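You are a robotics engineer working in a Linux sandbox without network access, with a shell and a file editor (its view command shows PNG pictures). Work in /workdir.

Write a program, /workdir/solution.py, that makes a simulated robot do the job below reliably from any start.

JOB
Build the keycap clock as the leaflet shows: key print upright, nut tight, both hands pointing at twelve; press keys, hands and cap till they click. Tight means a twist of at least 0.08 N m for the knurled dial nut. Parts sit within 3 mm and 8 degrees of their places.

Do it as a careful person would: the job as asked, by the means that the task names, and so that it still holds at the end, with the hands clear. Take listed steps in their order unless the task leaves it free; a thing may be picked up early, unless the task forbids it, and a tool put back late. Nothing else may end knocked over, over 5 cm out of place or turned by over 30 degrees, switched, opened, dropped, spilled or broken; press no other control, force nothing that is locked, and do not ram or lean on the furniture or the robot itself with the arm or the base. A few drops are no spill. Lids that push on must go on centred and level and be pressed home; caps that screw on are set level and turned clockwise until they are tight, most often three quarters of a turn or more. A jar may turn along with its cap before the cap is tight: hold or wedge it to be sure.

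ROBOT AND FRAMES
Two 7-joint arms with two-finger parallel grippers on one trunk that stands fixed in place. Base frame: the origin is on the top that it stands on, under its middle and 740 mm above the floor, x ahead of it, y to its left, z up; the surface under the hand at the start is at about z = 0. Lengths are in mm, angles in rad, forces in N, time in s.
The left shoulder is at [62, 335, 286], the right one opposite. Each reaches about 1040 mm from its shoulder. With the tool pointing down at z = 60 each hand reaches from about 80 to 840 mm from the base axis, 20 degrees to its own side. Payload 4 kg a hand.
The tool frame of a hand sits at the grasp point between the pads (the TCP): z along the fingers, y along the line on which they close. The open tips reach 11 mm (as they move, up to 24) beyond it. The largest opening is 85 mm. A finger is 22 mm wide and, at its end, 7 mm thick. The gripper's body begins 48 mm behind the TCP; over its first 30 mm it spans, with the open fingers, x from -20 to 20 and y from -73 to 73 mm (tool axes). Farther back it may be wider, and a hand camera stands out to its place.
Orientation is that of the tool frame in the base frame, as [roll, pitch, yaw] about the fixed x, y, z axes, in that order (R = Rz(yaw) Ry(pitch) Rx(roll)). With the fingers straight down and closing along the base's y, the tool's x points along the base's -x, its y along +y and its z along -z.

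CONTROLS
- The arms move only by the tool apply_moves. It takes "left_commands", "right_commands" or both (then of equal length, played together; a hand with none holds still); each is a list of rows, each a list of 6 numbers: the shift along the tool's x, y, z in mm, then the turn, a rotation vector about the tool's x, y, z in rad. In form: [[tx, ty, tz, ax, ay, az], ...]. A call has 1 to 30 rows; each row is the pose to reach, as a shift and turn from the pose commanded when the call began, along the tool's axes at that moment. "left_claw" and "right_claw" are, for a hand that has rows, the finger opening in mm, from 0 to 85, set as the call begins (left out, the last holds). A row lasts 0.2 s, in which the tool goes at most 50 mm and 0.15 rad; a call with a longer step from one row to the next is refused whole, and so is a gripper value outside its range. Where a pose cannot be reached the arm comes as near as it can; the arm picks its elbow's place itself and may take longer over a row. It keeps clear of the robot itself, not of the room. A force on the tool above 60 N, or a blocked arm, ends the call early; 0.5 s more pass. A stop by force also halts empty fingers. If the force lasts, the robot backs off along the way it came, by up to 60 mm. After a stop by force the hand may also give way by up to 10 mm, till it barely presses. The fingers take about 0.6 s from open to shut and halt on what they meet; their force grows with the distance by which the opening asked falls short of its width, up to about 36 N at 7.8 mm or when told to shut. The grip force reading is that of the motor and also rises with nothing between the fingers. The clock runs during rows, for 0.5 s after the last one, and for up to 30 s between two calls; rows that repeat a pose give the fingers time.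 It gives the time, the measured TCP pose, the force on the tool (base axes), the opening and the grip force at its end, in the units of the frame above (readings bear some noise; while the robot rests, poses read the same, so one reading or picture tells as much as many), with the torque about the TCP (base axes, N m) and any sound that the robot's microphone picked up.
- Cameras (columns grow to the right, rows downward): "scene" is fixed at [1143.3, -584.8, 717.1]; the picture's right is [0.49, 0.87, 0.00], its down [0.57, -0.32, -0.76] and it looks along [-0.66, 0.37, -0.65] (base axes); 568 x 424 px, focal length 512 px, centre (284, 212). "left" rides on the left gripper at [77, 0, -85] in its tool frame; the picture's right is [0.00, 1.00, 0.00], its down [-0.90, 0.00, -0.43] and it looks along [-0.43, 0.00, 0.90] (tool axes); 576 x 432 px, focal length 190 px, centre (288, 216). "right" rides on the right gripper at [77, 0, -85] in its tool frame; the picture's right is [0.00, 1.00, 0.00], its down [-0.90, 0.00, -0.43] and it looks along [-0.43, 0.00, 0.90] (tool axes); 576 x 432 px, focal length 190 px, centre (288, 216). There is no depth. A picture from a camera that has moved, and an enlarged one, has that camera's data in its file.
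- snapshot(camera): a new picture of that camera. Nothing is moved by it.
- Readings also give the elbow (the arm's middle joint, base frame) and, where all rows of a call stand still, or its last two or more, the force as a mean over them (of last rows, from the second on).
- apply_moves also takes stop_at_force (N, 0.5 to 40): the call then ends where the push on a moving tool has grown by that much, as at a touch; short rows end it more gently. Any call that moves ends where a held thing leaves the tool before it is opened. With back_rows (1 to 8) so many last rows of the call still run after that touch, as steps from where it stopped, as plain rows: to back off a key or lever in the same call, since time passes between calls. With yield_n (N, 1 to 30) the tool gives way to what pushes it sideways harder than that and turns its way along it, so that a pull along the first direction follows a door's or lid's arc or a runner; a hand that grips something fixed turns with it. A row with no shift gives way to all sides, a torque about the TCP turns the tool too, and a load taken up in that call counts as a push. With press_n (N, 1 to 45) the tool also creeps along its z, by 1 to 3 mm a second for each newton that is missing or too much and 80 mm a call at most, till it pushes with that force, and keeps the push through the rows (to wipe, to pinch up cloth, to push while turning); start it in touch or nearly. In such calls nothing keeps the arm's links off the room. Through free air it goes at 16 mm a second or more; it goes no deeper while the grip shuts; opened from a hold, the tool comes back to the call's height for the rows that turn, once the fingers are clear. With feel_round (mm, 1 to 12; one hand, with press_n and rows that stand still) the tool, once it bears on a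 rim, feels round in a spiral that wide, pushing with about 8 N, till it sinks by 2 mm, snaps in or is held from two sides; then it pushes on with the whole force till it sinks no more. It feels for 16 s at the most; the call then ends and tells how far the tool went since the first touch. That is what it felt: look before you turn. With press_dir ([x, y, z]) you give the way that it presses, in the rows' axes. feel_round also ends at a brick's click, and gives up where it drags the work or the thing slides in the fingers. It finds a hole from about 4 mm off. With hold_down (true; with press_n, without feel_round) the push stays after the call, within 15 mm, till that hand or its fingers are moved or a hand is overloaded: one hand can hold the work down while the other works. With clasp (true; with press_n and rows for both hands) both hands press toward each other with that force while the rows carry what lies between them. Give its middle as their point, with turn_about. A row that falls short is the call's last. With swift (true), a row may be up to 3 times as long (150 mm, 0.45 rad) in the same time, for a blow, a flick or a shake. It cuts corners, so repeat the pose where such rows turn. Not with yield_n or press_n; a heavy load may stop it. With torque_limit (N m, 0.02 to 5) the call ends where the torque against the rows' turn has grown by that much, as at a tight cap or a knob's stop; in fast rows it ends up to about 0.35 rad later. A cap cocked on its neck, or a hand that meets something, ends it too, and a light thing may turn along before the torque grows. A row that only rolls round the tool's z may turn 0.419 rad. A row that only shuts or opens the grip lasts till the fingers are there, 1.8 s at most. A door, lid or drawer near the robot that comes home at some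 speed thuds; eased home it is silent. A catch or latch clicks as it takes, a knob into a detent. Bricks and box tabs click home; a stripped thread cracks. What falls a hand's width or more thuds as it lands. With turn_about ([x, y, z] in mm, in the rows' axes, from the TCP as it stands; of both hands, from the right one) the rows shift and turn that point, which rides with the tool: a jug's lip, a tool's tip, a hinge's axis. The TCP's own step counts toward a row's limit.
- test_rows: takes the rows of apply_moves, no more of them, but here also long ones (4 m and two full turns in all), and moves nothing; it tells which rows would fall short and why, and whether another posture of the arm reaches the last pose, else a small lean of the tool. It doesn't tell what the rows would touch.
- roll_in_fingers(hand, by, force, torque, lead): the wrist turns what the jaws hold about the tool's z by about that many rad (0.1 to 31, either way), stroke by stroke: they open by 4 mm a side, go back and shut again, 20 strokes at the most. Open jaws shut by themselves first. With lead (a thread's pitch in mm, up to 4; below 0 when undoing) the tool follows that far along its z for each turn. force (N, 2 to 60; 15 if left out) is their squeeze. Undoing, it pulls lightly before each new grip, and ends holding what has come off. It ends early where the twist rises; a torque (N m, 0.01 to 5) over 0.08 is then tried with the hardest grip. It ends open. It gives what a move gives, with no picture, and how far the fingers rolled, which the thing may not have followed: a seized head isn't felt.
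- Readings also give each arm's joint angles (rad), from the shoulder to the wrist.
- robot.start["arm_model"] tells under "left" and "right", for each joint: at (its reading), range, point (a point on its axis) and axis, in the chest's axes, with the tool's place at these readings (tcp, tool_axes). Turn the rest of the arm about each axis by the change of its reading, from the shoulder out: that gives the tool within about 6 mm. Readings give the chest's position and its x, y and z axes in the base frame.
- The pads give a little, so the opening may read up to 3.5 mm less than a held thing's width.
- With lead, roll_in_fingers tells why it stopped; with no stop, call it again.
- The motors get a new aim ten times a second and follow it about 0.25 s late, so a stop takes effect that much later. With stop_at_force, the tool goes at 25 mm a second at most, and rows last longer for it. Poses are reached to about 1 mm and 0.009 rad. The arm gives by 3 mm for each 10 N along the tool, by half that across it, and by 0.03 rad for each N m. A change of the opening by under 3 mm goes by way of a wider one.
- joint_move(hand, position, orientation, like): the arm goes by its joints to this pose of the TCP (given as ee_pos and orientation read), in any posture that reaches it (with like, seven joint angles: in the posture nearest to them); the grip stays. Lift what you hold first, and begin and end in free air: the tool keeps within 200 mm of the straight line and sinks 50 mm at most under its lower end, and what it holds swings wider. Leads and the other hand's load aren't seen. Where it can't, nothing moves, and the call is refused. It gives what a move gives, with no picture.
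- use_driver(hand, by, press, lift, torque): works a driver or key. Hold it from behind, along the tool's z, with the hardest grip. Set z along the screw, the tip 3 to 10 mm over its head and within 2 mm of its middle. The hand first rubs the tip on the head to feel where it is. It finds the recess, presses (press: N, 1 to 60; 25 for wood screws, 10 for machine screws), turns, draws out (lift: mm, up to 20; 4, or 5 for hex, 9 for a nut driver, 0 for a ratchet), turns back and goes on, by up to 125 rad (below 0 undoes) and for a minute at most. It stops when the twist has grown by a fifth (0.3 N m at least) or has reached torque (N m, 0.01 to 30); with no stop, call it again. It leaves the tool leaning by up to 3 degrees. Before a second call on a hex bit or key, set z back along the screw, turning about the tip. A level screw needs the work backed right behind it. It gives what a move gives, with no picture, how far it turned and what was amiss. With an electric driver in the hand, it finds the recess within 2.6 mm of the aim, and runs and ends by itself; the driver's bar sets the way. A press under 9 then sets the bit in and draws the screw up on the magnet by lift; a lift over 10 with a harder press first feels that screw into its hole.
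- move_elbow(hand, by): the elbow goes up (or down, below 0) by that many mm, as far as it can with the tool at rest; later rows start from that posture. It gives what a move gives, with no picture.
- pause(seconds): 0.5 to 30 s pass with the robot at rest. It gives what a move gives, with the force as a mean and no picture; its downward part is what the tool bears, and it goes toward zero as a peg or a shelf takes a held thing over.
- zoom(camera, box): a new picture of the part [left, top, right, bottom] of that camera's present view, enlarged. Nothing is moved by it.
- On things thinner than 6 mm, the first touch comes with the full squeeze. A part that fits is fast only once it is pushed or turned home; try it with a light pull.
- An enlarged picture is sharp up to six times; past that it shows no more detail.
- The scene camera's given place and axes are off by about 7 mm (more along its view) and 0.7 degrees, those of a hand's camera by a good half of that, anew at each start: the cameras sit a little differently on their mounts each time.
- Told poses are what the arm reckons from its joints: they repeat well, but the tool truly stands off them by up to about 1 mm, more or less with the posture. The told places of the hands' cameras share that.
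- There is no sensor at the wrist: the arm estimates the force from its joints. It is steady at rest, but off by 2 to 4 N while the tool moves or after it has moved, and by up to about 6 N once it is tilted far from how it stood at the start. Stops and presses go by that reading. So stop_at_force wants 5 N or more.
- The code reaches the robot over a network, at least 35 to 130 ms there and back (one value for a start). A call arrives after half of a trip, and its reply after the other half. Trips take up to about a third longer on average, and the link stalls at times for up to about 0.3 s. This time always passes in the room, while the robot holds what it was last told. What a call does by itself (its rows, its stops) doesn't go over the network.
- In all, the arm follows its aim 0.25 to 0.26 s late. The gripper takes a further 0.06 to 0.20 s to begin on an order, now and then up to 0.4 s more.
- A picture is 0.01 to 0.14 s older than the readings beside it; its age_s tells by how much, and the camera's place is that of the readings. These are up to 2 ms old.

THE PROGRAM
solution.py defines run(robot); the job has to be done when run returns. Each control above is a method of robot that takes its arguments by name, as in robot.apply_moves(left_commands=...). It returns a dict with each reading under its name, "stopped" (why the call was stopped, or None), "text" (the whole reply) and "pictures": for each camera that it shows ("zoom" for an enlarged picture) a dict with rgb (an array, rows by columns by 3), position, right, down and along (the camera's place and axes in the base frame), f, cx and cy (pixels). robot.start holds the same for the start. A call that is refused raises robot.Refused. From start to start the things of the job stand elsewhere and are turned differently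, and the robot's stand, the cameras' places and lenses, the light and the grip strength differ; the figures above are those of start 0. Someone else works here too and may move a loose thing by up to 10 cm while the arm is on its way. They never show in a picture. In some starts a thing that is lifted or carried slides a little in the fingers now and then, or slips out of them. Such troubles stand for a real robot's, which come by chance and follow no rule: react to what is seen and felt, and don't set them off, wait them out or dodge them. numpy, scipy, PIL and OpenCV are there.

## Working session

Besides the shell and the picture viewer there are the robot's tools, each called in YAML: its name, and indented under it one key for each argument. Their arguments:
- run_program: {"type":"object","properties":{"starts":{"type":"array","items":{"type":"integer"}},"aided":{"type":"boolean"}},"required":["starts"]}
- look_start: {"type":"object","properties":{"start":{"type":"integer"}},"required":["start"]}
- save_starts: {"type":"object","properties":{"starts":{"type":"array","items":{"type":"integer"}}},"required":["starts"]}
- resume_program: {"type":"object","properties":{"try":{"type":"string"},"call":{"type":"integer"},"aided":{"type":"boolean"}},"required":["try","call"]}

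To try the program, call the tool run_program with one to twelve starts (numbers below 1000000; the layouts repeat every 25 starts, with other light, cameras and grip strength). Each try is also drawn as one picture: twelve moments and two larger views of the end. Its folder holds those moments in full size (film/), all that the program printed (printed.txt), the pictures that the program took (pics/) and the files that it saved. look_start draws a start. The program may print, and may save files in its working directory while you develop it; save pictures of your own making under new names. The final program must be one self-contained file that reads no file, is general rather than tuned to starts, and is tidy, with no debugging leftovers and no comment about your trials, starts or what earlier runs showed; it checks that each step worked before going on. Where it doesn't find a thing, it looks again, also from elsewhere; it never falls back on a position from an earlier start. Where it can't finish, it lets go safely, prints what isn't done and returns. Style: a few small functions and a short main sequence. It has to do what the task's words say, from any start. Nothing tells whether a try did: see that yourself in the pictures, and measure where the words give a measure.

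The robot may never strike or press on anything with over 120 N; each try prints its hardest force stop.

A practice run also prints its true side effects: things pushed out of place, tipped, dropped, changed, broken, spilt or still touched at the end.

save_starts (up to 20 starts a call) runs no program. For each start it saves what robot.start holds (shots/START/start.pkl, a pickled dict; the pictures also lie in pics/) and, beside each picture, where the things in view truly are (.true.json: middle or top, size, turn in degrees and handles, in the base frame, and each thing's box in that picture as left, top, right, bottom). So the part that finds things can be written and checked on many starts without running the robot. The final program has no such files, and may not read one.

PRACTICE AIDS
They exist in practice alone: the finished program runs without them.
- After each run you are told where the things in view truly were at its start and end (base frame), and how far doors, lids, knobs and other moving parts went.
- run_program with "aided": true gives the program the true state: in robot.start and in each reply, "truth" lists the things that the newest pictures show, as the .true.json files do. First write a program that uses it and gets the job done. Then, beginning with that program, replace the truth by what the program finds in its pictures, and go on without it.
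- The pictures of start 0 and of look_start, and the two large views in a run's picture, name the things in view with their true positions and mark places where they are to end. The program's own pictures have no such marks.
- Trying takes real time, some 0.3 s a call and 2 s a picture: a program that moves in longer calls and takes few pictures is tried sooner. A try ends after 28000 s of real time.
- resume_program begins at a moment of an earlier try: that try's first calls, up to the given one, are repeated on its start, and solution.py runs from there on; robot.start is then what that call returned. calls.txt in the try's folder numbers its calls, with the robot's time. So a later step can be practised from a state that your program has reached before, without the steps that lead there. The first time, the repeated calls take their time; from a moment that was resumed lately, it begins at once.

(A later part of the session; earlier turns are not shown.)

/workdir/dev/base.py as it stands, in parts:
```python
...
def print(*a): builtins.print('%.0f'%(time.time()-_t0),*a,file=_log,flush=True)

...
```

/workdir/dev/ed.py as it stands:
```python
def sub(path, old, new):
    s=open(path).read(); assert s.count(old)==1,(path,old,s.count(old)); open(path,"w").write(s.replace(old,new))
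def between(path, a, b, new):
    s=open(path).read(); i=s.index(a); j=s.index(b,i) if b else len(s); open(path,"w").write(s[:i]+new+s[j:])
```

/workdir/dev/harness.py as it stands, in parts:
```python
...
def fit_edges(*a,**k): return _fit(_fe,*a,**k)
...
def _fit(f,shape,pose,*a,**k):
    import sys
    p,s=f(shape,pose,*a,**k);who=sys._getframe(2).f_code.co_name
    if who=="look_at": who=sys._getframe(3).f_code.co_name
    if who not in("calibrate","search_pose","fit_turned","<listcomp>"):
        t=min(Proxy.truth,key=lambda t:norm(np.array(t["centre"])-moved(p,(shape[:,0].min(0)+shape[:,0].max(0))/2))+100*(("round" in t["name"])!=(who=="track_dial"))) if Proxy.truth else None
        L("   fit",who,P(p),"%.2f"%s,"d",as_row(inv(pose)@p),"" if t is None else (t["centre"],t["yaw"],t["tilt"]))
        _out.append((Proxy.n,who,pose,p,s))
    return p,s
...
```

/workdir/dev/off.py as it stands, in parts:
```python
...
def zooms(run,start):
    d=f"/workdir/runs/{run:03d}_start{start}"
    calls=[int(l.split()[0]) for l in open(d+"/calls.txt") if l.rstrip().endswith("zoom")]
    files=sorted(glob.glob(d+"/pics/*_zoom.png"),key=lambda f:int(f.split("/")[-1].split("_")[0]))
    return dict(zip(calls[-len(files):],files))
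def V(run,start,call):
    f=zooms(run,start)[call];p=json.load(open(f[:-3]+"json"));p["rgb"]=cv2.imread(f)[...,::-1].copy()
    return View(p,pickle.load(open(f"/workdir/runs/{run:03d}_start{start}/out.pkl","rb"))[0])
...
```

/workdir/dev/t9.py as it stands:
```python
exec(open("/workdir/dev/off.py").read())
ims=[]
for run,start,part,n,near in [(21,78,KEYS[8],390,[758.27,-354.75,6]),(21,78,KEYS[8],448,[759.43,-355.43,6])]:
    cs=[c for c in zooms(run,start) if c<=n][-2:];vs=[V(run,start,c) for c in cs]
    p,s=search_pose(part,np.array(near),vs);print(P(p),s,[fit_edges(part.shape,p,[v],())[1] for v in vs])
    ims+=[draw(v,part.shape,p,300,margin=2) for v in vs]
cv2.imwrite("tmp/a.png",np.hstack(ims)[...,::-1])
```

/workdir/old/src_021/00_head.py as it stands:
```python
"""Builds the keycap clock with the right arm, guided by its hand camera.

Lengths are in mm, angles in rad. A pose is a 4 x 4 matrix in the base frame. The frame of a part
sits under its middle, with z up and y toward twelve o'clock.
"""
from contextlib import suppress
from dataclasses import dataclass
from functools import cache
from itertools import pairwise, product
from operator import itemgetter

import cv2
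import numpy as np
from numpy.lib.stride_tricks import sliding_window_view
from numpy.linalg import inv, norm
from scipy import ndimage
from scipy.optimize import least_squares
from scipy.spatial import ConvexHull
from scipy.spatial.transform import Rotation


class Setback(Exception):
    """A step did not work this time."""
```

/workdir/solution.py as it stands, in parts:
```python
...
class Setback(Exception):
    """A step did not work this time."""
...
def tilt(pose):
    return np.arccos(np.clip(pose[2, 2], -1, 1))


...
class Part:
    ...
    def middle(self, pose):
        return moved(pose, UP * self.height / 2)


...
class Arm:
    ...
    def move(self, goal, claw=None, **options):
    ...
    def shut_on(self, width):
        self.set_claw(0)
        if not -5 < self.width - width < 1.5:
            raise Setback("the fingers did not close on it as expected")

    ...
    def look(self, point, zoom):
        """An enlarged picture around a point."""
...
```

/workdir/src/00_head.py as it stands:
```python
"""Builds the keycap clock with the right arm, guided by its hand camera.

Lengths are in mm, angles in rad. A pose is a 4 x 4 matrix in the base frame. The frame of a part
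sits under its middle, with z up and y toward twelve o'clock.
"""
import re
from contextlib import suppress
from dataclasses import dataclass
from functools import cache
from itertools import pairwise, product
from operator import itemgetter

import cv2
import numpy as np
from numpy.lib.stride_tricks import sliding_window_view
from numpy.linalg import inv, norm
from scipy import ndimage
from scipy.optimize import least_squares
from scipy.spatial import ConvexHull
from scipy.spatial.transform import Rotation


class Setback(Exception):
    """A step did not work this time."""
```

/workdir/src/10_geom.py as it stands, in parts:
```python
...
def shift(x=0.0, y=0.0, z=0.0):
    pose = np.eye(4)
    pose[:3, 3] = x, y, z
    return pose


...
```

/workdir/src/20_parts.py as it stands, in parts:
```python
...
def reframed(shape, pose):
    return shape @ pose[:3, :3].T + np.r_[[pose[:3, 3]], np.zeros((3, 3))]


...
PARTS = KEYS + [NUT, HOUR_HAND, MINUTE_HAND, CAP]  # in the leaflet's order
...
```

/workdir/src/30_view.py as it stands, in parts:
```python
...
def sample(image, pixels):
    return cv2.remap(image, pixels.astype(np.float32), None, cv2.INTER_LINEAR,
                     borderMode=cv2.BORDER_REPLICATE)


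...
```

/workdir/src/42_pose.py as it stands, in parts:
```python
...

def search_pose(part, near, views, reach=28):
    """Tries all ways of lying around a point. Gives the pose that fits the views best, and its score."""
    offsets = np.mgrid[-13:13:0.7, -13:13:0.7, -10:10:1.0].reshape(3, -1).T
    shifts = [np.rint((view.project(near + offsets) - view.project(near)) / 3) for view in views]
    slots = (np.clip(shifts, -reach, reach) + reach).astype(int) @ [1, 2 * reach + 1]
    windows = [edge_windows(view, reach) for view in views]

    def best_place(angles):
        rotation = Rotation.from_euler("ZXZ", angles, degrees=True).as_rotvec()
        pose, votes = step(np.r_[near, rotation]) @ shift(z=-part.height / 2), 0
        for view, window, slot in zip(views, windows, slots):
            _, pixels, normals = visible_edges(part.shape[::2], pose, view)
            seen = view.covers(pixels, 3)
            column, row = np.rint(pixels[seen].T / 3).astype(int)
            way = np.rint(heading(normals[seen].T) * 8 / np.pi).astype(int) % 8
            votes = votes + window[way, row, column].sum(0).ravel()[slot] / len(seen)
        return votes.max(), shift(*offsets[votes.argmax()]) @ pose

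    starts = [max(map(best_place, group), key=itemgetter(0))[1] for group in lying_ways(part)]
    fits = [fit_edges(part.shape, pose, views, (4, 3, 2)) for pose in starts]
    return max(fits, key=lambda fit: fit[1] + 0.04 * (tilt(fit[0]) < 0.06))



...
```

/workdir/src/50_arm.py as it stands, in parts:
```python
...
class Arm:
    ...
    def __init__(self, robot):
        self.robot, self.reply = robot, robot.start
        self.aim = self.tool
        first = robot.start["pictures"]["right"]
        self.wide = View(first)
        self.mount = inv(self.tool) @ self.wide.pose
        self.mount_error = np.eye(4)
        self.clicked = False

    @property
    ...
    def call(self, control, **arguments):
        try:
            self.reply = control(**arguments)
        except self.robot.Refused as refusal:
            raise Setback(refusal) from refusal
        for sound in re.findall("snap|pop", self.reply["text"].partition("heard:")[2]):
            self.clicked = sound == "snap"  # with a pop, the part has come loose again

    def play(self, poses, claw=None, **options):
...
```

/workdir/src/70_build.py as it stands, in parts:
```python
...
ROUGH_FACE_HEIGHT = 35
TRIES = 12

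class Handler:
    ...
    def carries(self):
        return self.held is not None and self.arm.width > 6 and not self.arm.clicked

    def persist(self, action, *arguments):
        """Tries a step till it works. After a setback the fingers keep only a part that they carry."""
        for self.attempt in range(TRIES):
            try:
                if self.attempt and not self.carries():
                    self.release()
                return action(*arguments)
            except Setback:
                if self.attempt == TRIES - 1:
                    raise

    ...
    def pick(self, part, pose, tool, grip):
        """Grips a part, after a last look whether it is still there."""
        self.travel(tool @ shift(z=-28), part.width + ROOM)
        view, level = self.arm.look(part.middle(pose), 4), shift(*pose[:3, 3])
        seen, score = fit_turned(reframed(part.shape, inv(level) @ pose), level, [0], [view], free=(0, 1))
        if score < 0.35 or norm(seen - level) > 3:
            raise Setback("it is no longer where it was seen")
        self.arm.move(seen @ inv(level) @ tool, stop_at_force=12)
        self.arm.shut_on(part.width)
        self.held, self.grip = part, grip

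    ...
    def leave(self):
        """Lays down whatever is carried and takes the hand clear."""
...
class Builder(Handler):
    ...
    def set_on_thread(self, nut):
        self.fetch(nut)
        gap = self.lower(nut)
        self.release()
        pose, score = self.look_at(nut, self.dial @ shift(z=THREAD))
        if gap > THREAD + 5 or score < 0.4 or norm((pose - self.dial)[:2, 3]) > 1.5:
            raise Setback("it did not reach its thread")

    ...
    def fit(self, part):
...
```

```bash
cd /workdir && ./lg 022 79 0 20 | cut -c1-170; for d in runs/019_* runs/02[01]_*; do grep -h snap $d/log.txt | sed -E "s/.*\{(.*)\}.*/\1/; s/'press_n': //; s/'stop_at_force': /sf/; s/'right_claw': /c/" | tr '\n' ' '; echo; done
```

```text
#3 fit track_dial [531.9 -147.5 32.8 | yaw -0.6 tilt 0.0] 0.80 d [ 0.14 -0.1 0. 0. 0. 0. ] ([531.0, -139.0, 38.0], -1.0, 0)
#3 fit confirm [530.7 -227.8 32.8 | yaw -0.3 tilt 0.0] 0.79 d [-0.27 -0.44 0. 0. 0. 0. ] ([530.0, -229.0, 40.0], 0.0, 0)
#4 2 {c2.0} t 348.1 [530.5, -227.3, 87.9] F [-1.4, 0.1, 2.3] M -0.18 w 2.8 
#5 1 {sf6} t 349.3 [530.9, -227.2, 72.4] F [-0.2, 2.6, 1.2] M -0.19 w 2.8 
#6 6 {p5} t 351.1 [531.6, -227.2, 70.3] F [0.7, 1.8, 3.1] M -0.09 w 0.0 
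#7 6 {p8} t 352.9 [531.6, -227.4, 70.1] F [0.1, 1.4, 7.4] M -0.12 w 0.0 
#8 6 {p11} t 354.7 [531.9, -227.3, 70.1] F [-1.3, 0.7, 11.7] M -0.23 w 0.0 TEXT ['heard: snap']
#9 2 {} t 355.8 [530.0, -227.3, 87.2] F [-0.6, 1.8, 1.3] M -0.06 w 2.1 STOP stopped in row 2 (right hand): the held thing left the tool; the commanded pose is now the mea
#10 1 {c30.0} t 357.0 [530.1, -227.2, 87.3] F [-0.8, 1.4, 1.3] M 0.03 w 29.9 
#12 fit track_dial [531.7 -147.3 32.8 | yaw -0.6 tilt 0.0] 0.81 d [-0.28 0.16 0. 0. 0. 0. ] ([531.0, -139.0, 38.0], -1.0, 0)
#12 fit confirm [530.8 -227.5 32.8 | yaw -0.5 tilt 0.0] 0.81 d [-0.34 -0.04 0. 0. 0. 0. ] ([530.0, -228.0, 40.0], -1.0, 0)
#12 END
11 9 11 11 11 9 11 9 11 14 11 11 5 5 11 
9 9 9 9 9 9 9 9 9 11 9 9 5 5 11 
11 11 9 14 14 11 11 11 11 11 11 11 6.5 5 11 
9 9 9 9 9 9 6.5 9 9 9 9 9 5 5 11 
9 9 11 9 9 11 9 9 6.5 9 11 9 5 5 11 
9 11 9 9 11 11 11 11 9 9 9 9 5 5 11 
9 9 11 9 11 11 9 9 9 11 9 11 5 5 9 
11 11 11 11 9 9 11 9 11 11 11 11 5 5 11 
9 11 9 9 9 9 9 9 6.5 6.5 9 11 5 5 9 
9 9 9 9 11 9 9 9 9 6.5 9 9 5 5 9 
5 9 8 9 9 9 9 6.5 9 9 5 9 5 5 9 
11 9 9 11 9 11 9 11 11 8 9 9 5 5 9 
9 9 9 9 9 11 9 6.5 9 9 9 11 5 5 11 
11 11 11 11 9 11 9 9 9 11 11 9 5 5 11 
11 11 9 11 9 9 11 9 11 11 9 9 5 5 14 
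9 11 9 9 11 11 9 9 6.5 9 11 9 5 5 9 
11 9 9 9 9 9 9 9 9 9 9 9 5 5 11 
14 14 14 11 9 11 11 14 11 11 11 11 6.5 5 14 
9 11 9 9 9 11 9 9 9 9 9 9 5 5 9 
9 11 9 11 11 9 11 9 9 11 9 11 5 5 9 
9 11 11 9 9 11 11 11 11 9 11 14 5 5 11 
9 9 11 11 9 9 11 9 9 11 9 11 5 5 11 
11 11 11 9 11 11 9 9 11 9 9 11 5 5 11 
9 11 9 9 11 9 9 9 9 9 9 9 5 5 11 
```

View /workdir/tmp/a.png

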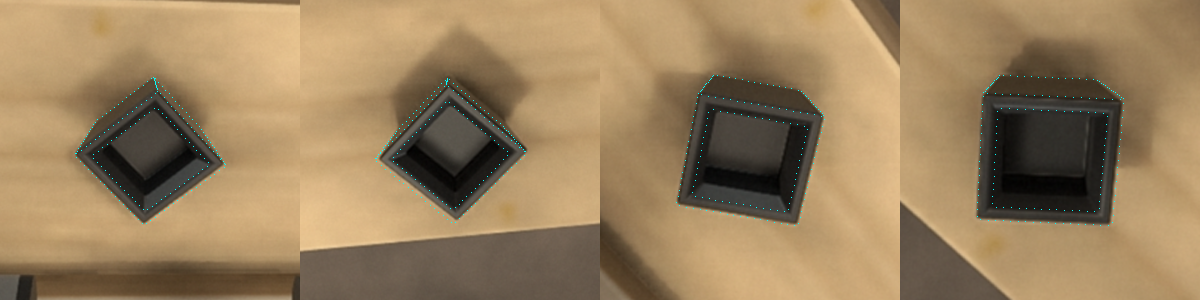

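```bash
cd /workdir && sed -i 's/for run,start,part,n,near in .*/for run,start,part,n,near in [(21,81,KEYS[5],222,[758.93,-210.98,14.87]),(21,81,CAP,709,[891.93,-139.17,14.87])]:/' dev/t9.py && python dev/t9.py; grep -h search_pose runs/021_start81/log.txt | sed -E 's/.*,([0-9.]+)\)$/\1/' | tr '\n' ' '; ./lg 021 81 217 228 q | cut -c1-200; ./lg 021 81 709 714 | cut -c1-200
```

```text
[760.8 -208.3 8.9 | yaw 38.5 tilt 0.9] 0.5990716048649379 [np.float64(0.6329971659097741), np.float64(0.5435967055156077)]
[892.9 -135.9 8.4 | yaw 8.5 tilt 1.3] 0.611353711790393 [np.float64(0.905982905982906), np.float64(0.2905982905982906)]
0.94 0.91 0.82 0.89 0.82 0.82 0.93 0.60 0.85 0.69 0.82 0.93 0.85 0.92 0.82 0.90 0.87 0.87 0.93 0.93 0.61 0.93 #217 fit track_dial [527.2 -120.0 32.9 | yaw -175.4 tilt 0.0] 0.86 d [-0.53 0.33 0. 0. 0. -0. ] 
#217 likeliest_place (key F6) -> [ 758.93 -210.98 14.87]
#218 11 {c30.0} t 302.6 [759.1, -210.6, 100.0] F [-1.1, -0.3, 0.0] M -0.01 w 30.5 q [0.171, 1.22, 0.021, 0.417, -0.021, 1.503, -1.497] 
#220 20 {c30.0} t 307.3 [758.6, -211.1, 100.0] F [0.8, 0.3, -0.6] M 0.09 w 30.5 q [0.122, 1.236, -0.264, 0.405, 0.251, 1.515, 1.173] 
#221 3 {c30.0} t 308.4 [758.8, -211.5, 99.1] F [-1.1, -0.8, 0.2] M 0.04 w 30.5 q [0.113, 1.232, -0.293, 0.419, 0.272, 1.503, 1.435] 
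#222 search_pose (key F6,[ 758.93 -210.98 14.87],(-)) -> ([760.8 -208.3 8.8 | yaw 38.5 tilt 0.8],0.60)
#222 inspect (key F6,[ 758.93 -210.98 14.87]) -> [760.8 -208.4 8.9 | yaw 128.5 tilt 0.0]
#222 choose_grip (key F6,[760.8 -208.4 8.9 | yaw 128.5 tilt 0.0],[527.2 -120.0 32.9 | yaw -175.4 tilt 0.0],-) -> ([760.8 -208.4 34.4 | yaw -141.5 tilt 180.0],[-0.0 0.0 25.5 | yaw 90.0 tilt 180.0])
#223 20 {c30.0} t 313.9 [760.3, -209.3, 74.8] F [-1.1, -0.4, 0.4] M 0.0 w 30.5 q [0.169, 1.239, 0.003, 0.456, -0.003, 1.445, -1.262] 
#224 11 {c30.0} t 316.7 [760.3, -208.5, 62.6] F [-1.1, 0.3, 0.2] M -0.06 w 30.5 q [0.204, 1.257, 0.18, 0.454, -0.173, 1.442, -2.592] 
#225 fit pick [760.3 -209.0 8.9 | yaw 0.0 tilt 0.0] 0.63 d [-0.49 -0.54 0. 0. 0. 0. ] 
#226 2 {sf12} t 318.6 [760.6, -209.1, 34.1] F [0.1, -0.1, -0.3] M 0.17 w 30.5 q [0.208, 1.283, 0.18, 0.485, -0.175, 1.384, -2.588] 
#227 1 {c0.0} t 319.6 [760.6, -209.1, 34.2] F [0.2, -0.2, -1.0] M 0.15 w 17.3 q [0.206, 1.283, 0.18, 0.485, -0.175, 1.384, -2.588] 
#228 3 {} t 320.7 [760.4, -209.4, 82.5] F [0.1, -0.3, 0.1] M -0.02 w 17.3 q [0.202, 1.246, 0.185, 0.415, -0.175, 1.492, -2.595] 
#709 search_pose (cap,[ 891.93 -139.17 14.87],(-)) -> ([893.0 -135.8 8.3 | yaw 8.8 tilt 1.3],0.61)
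#709 inspect (cap,[ 891.93 -139.17 14.87]) -> [892.9 -135.9 8.9 | yaw 8.8 tilt 0.0]
#709 choose_grip (cap,[892.9 -135.9 8.9 | yaw 8.8 tilt 0.0],[529.1 -116.1 32.9 | yaw -175.6 tilt 0.0],-) -> ([888.9 -136.5 36.8 | yaw 8.8 tilt 155.0],[-4.1 0.0 27.9 | yaw 0.0 tilt 155.0])
#710 13 {c25.0} t 1002.5 [877.1, -138.4, 64.2] F [1.2, 0.8, -0.4] M -0.03 w 24.7 
#711 2 {c25.0} t 1003.5 [876.8, -138.4, 61.5] F [0.7, 1.8, 0.9] M -0.04 w 24.7 
#712 fit pick [892.8 -136.3 8.9 | yaw 0.0 tilt 0.0] 0.80 d [-0.18 -0.36 0. 0. 0. 0. ] 
#713 2 {sf12} t 1005.4 [888.8, -136.8, 36.5] F [0.6, 0.4, 0.2] M -0.01 w 24.7 
#714 1 {c0.0} t 1006.5 [888.8, -136.8, 36.4] F [-1.3, 0.1, 0.4] M -0.03 w 12.7 
```

View /workdir/tmp/a.png

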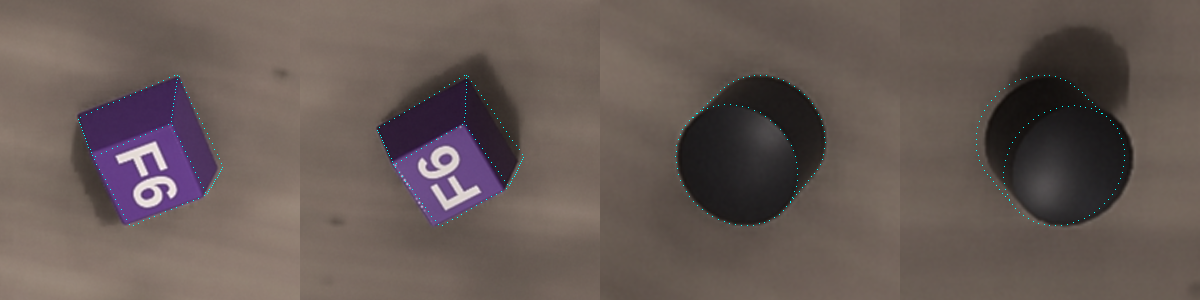

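```bash
cd /workdir && cat > dev/t10.py <<'EOF'
import os;os.environ["OMP_NUM_THREADS"]=os.environ["OPENBLAS_NUM_THREADS"]="1"
exec(open("/workdir/dev/off.py").read())
import random,multiprocessing as mp
cases=[]
for d in sorted(glob.glob("runs/019_*")+glob.glob("runs/02[01]_*")):
    run,start=int(d[5:8]),int(d.split("start")[1])
    for l in open(d+"/log.txt"):
        m=re.search(r"#(\d+) +search_pose \((.*?),\[(.*?)\].*,([\d.]+)\)$",l)
        if m: cases.append((float(m[4]),run,start,int(m[1]),m[2],np.array(m[3].split(),float)))
byname={p.name:p for p in PARTS}
cases.sort(key=lambda c:c[0]);random.seed(1)
jobs=[(c,c[4]) for c in cases[:36]]
for have in("key F9","key F12","key F3","dial nut","hour hand","minute hand","cap"):
    for want in("key F9","dial nut","hour hand","minute hand","cap"):
        if have[:3]!=want[:3]: jobs+=[(c,want) for c in random.sample([c for c in cases if c[4]==have and c[0]>.6],3)]
def work(j):
    (s0,run,start,n,have,near),want=j;part=byname[want]
    vs=[V(run,start,c) for c in [c for c in zooms(run,start) if c<=n][-2:]]
    p,s=search_pose(part,near,vs)
    r=np.mean([fit_edges(part.shape,p,[v],(8,2),range(3))[1] for v in vs])
    level=shift(*p[:3,3]);sh=reframed(part.shape,inv(level)@p)
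    r2=np.mean([fit_edges(sh,level,[v],(10,5,2),(0,1))[1] for v in vs])
    return have,want,s,r,r2
with mp.Pool(2) as pool: res=pool.map(work,jobs)
print("same:"," ".join("%.2f/%.2f/%.2f"%r[2:] for r in res if r[0]==r[1]))
for r in sorted([r for r in res if r[0]!=r[1]],key=lambda r:-r[4])[:12]: print(r[0],"as",r[1],"%.2f/%.2f/%.2f"%r[2:])
EOF
time python dev/t10.py
```

```text
same: 0.29/0.27/0.28 0.35/0.39/0.38 0.42/0.41/0.41 0.42/0.46/0.42 0.55/0.55/0.55 0.60/0.79/0.78 0.61/0.91/0.90 0.66/0.94/0.92 0.67/0.87/0.88 0.69/0.86/0.88 0.70/0.87/0.82 0.69/0.93/0.92 0.69/0.78/0.69 0.71/0.84/0.86 0.69/0.76/0.74 0.70/0.82/0.82 0.66/0.87/0.88 0.71/0.72/0.69 0.72/0.66/0.68 0.72/0.74/0.73 0.72/0.69/0.74 0.72/0.66/0.71 0.72/0.65/0.67 0.68/0.83/0.82 0.73/0.87/0.85 0.76/0.77/0.78 0.76/0.76/0.78 0.73/0.78/0.79 0.77/0.85/0.90 0.76/0.75/0.75 0.76/0.75/0.76 0.77/0.85/0.85 0.76/0.89/0.89 0.76/0.83/0.77 0.77/0.82/0.77 0.78/0.83/0.83
minute hand as cap 0.59/0.65/0.60
key F12 as cap 0.59/0.59/0.59
key F9 as cap 0.57/0.57/0.58
key F3 as cap 0.60/0.60/0.57
key F12 as cap 0.55/0.59/0.56
key F3 as cap 0.58/0.56/0.56
key F3 as cap 0.58/0.50/0.56
key F12 as cap 0.51/0.51/0.56
key F9 as cap 0.53/0.56/0.54
key F9 as dial nut 0.52/0.50/0.54
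key F9 as cap 0.55/0.56/0.51
minute hand as cap 0.52/0.63/0.50
real	2m27.731s
user	3m8.421s
sys	0m2.961s
```

```bash
cd /workdir && grep -c slide_onto src/*.py | grep -v ":0"; PYTHONPATH=dev python - <<'EOF'
from ed import *
sub("src/42_pose.py","def search_pose(",'''def slide_onto(part, pose, view):
    """The level shift that puts a part onto its edges in one view, and the score there."""
    level = shift(*pose[:3, 3])
    seen, score = fit_edges(reframed(part.shape, inv(level) @ pose), level, [view], (10, 5, 2), (0, 1))
    return seen @ inv(level), score


def search_pose(''')
sub("src/42_pose.py","""    return max(fits, key=lambda fit: fit[1] + 0.04 * (tilt(fit[0]) < 0.06))
""","""    best, _ = max(fits, key=lambda fit: fit[1] + 0.04 * (tilt(fit[0]) < 0.06))
    return best, np.mean([slide_onto(part, best, view)[1] for view in views])
""")
between("src/70_build.py","        view, level = self.arm.look(part.middle(pose), 4)","        self.arm.shut_on(part.width)",
'''        drift, score = slide_onto(part, pose, self.arm.look(part.middle(pose), 4))
        if score < 0.35 or norm(drift[:3, 3]) > 3:
            raise Setback("it is no longer where it was seen")
        self.arm.move(drift @ tool, stop_at_force=12)
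''')
sub("src/70_build.py","TRIES = 12","TRIES = 18")
sub("dev/harness.py",'"fit_turned","<listcomp>")','"fit_turned","<listcomp>","slide_onto")')
EOF
./build; sed -n '/def press_from_above/,/def set_on_thread/p;/    def fit(/,$p' solution.py
```

```text
undefined set() 1119 lines
    def press_from_above(self, part):
        """Presses a part that lies on its seat home with the fingertips."""
        top = pointing_down(moved(self.seat(part), (part.height + TIP) * UP), heading(self.arm.aim[:, 0]))
        self.arm.move(shift(z=18) @ top, 9 if part.kind == "hand" else 2)
        self.arm.play([shift(z=3) @ top], stop_at_force=6)
        self.arm.press(5, 8, 11, 14, 18)
        self.arm.play([shift(z=25) @ top] * 2)
        self.arm.set_claw(part.width + ROOM)
        if not self.arm.clicked:
            raise Setback("it did not click")

    def press_on(self, part):
        """Fetches a part and presses it home, no harder than it takes to click."""
        if not self.arm.clicked:
            self.fetch(part)
            if self.lower(part) < 2.5:
                self.arm.press(9, 11, 14)
            self.release()
        if not self.arm.clicked:
            self.confirm(part)
            self.press_from_above(part)

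    def set_on_thread(self, nut):
    def fit(self, part):
        self.persist(self.set_on_thread if part is NUT else self.press_on, part)
        self.fitted.append(part)
        self.tried.clear()
        if part is NUT:
            self.persist(self.tighten_nut, [])
        self.arm.clicked = False
        self.persist(self.check, part)


def park_left_arm(robot):
    """Lifts the left hand and takes it to its own side, out of the way."""
    axes = Rotation.from_euler("xyz", robot.start["left_orientation"]).inv()
    aside = max(250 - robot.start["left_ee_pos"][1], 0)
    way = np.r_[np.linspace([0, 0, 25], [0, 0, 100], 4), np.linspace([0, 0, 100], [0, aside, 100], 10)]
    robot.apply_moves(left_commands=np.c_[axes.apply(way), 0 * way].tolist())


def run(robot):
    builder, to_do = Builder(robot), list(PARTS)
    try:
        park_left_arm(robot)
        builder.persist(builder.calibrate_camera)
        while to_do:
            builder.fit(to_do[0])
            to_do.pop(0)
    except (Setback, robot.Refused) as trouble:
        print(f"Not done: {', '.join(part.name for part in to_do)} ({trouble}).")
    builder.leave()
```

```bash
cd /workdir && PYTHONPATH=dev python - <<'EOF'
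from ed import *
sub("src/50_arm.py","""            self.clicked = sound == "snap"  # with a pop, the part has come loose again
""","""            self.loosened |= sound == "pop" and not self.clicked
            self.clicked = sound == "snap"
""")
sub("src/50_arm.py","""        self.clicked = False
""","""        self.clicked = False  # the present part has snapped on, and not popped off again
        self.loosened = False  # an earlier part has popped off
""")
sub("src/70_build.py","""        for self.attempt in range(TRIES):
            try:
                if self.attempt and not self.carries():""","""        for attempt in range(TRIES):
            self.attempt = attempt
            try:
                if attempt and not self.carries():""")
sub("src/70_build.py","if self.attempt == TRIES - 1:","if attempt == TRIES - 1:")
sub("src/70_build.py","""    builder.leave()
""","""    if builder.arm.loosened:
        print("Not done: a part that had clicked has popped loose again.")
    builder.leave()
""")
sub("src/70_build.py","""    def set_on_thread(self, nut):
""",'''    def set_on_thread(self, nut):
        """Fetches the nut and leaves it level on top of its thread."""
''')
sub("src/70_build.py","""    def fit(self, part):
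""",'''    def fit(self, part):
        """One step of the leaflet: puts a part on, makes it fast and looks at the result."""
''')
between("src/00_head.py",'"""Builds',"import re",'''"""Builds the keycap clock with the right arm, guided by its hand camera.

Each part, in the leaflet's order, is spotted by its colour from above, measured from close by, stood
upright if need be, and pressed on till it clicks; the nut is turned till it is tight. A step that
fails its check begins anew with a look from another place.

Lengths are in mm, angles in rad. A pose is a 4 x 4 matrix in the base frame. The frame of a part
sits under its middle, with z up and y toward twelve o'clock.
"""
''')
EOF
./build; md5sum solution.py; cp solution.py old/final_a.py; ls runs/021_start79; sed -n '376,379p' runs/021_start79/calls.txt; grep -vE "^[0-9]+ [0-9.]+ s [a-z_]+$" runs/021_start79/calls.txt | head -5
```

```text
undefined set() 1130 lines
7b74ef1c646fe9e7c8568a101c65d670  solution.py
calls.txt
film
film.png
log.txt
out.pkl
pics
printed.txt
solution.py
376 534.2 s apply_moves
377 535.2 s apply_moves
378 536.6 s apply_moves
379 537.8 s apply_moves
```

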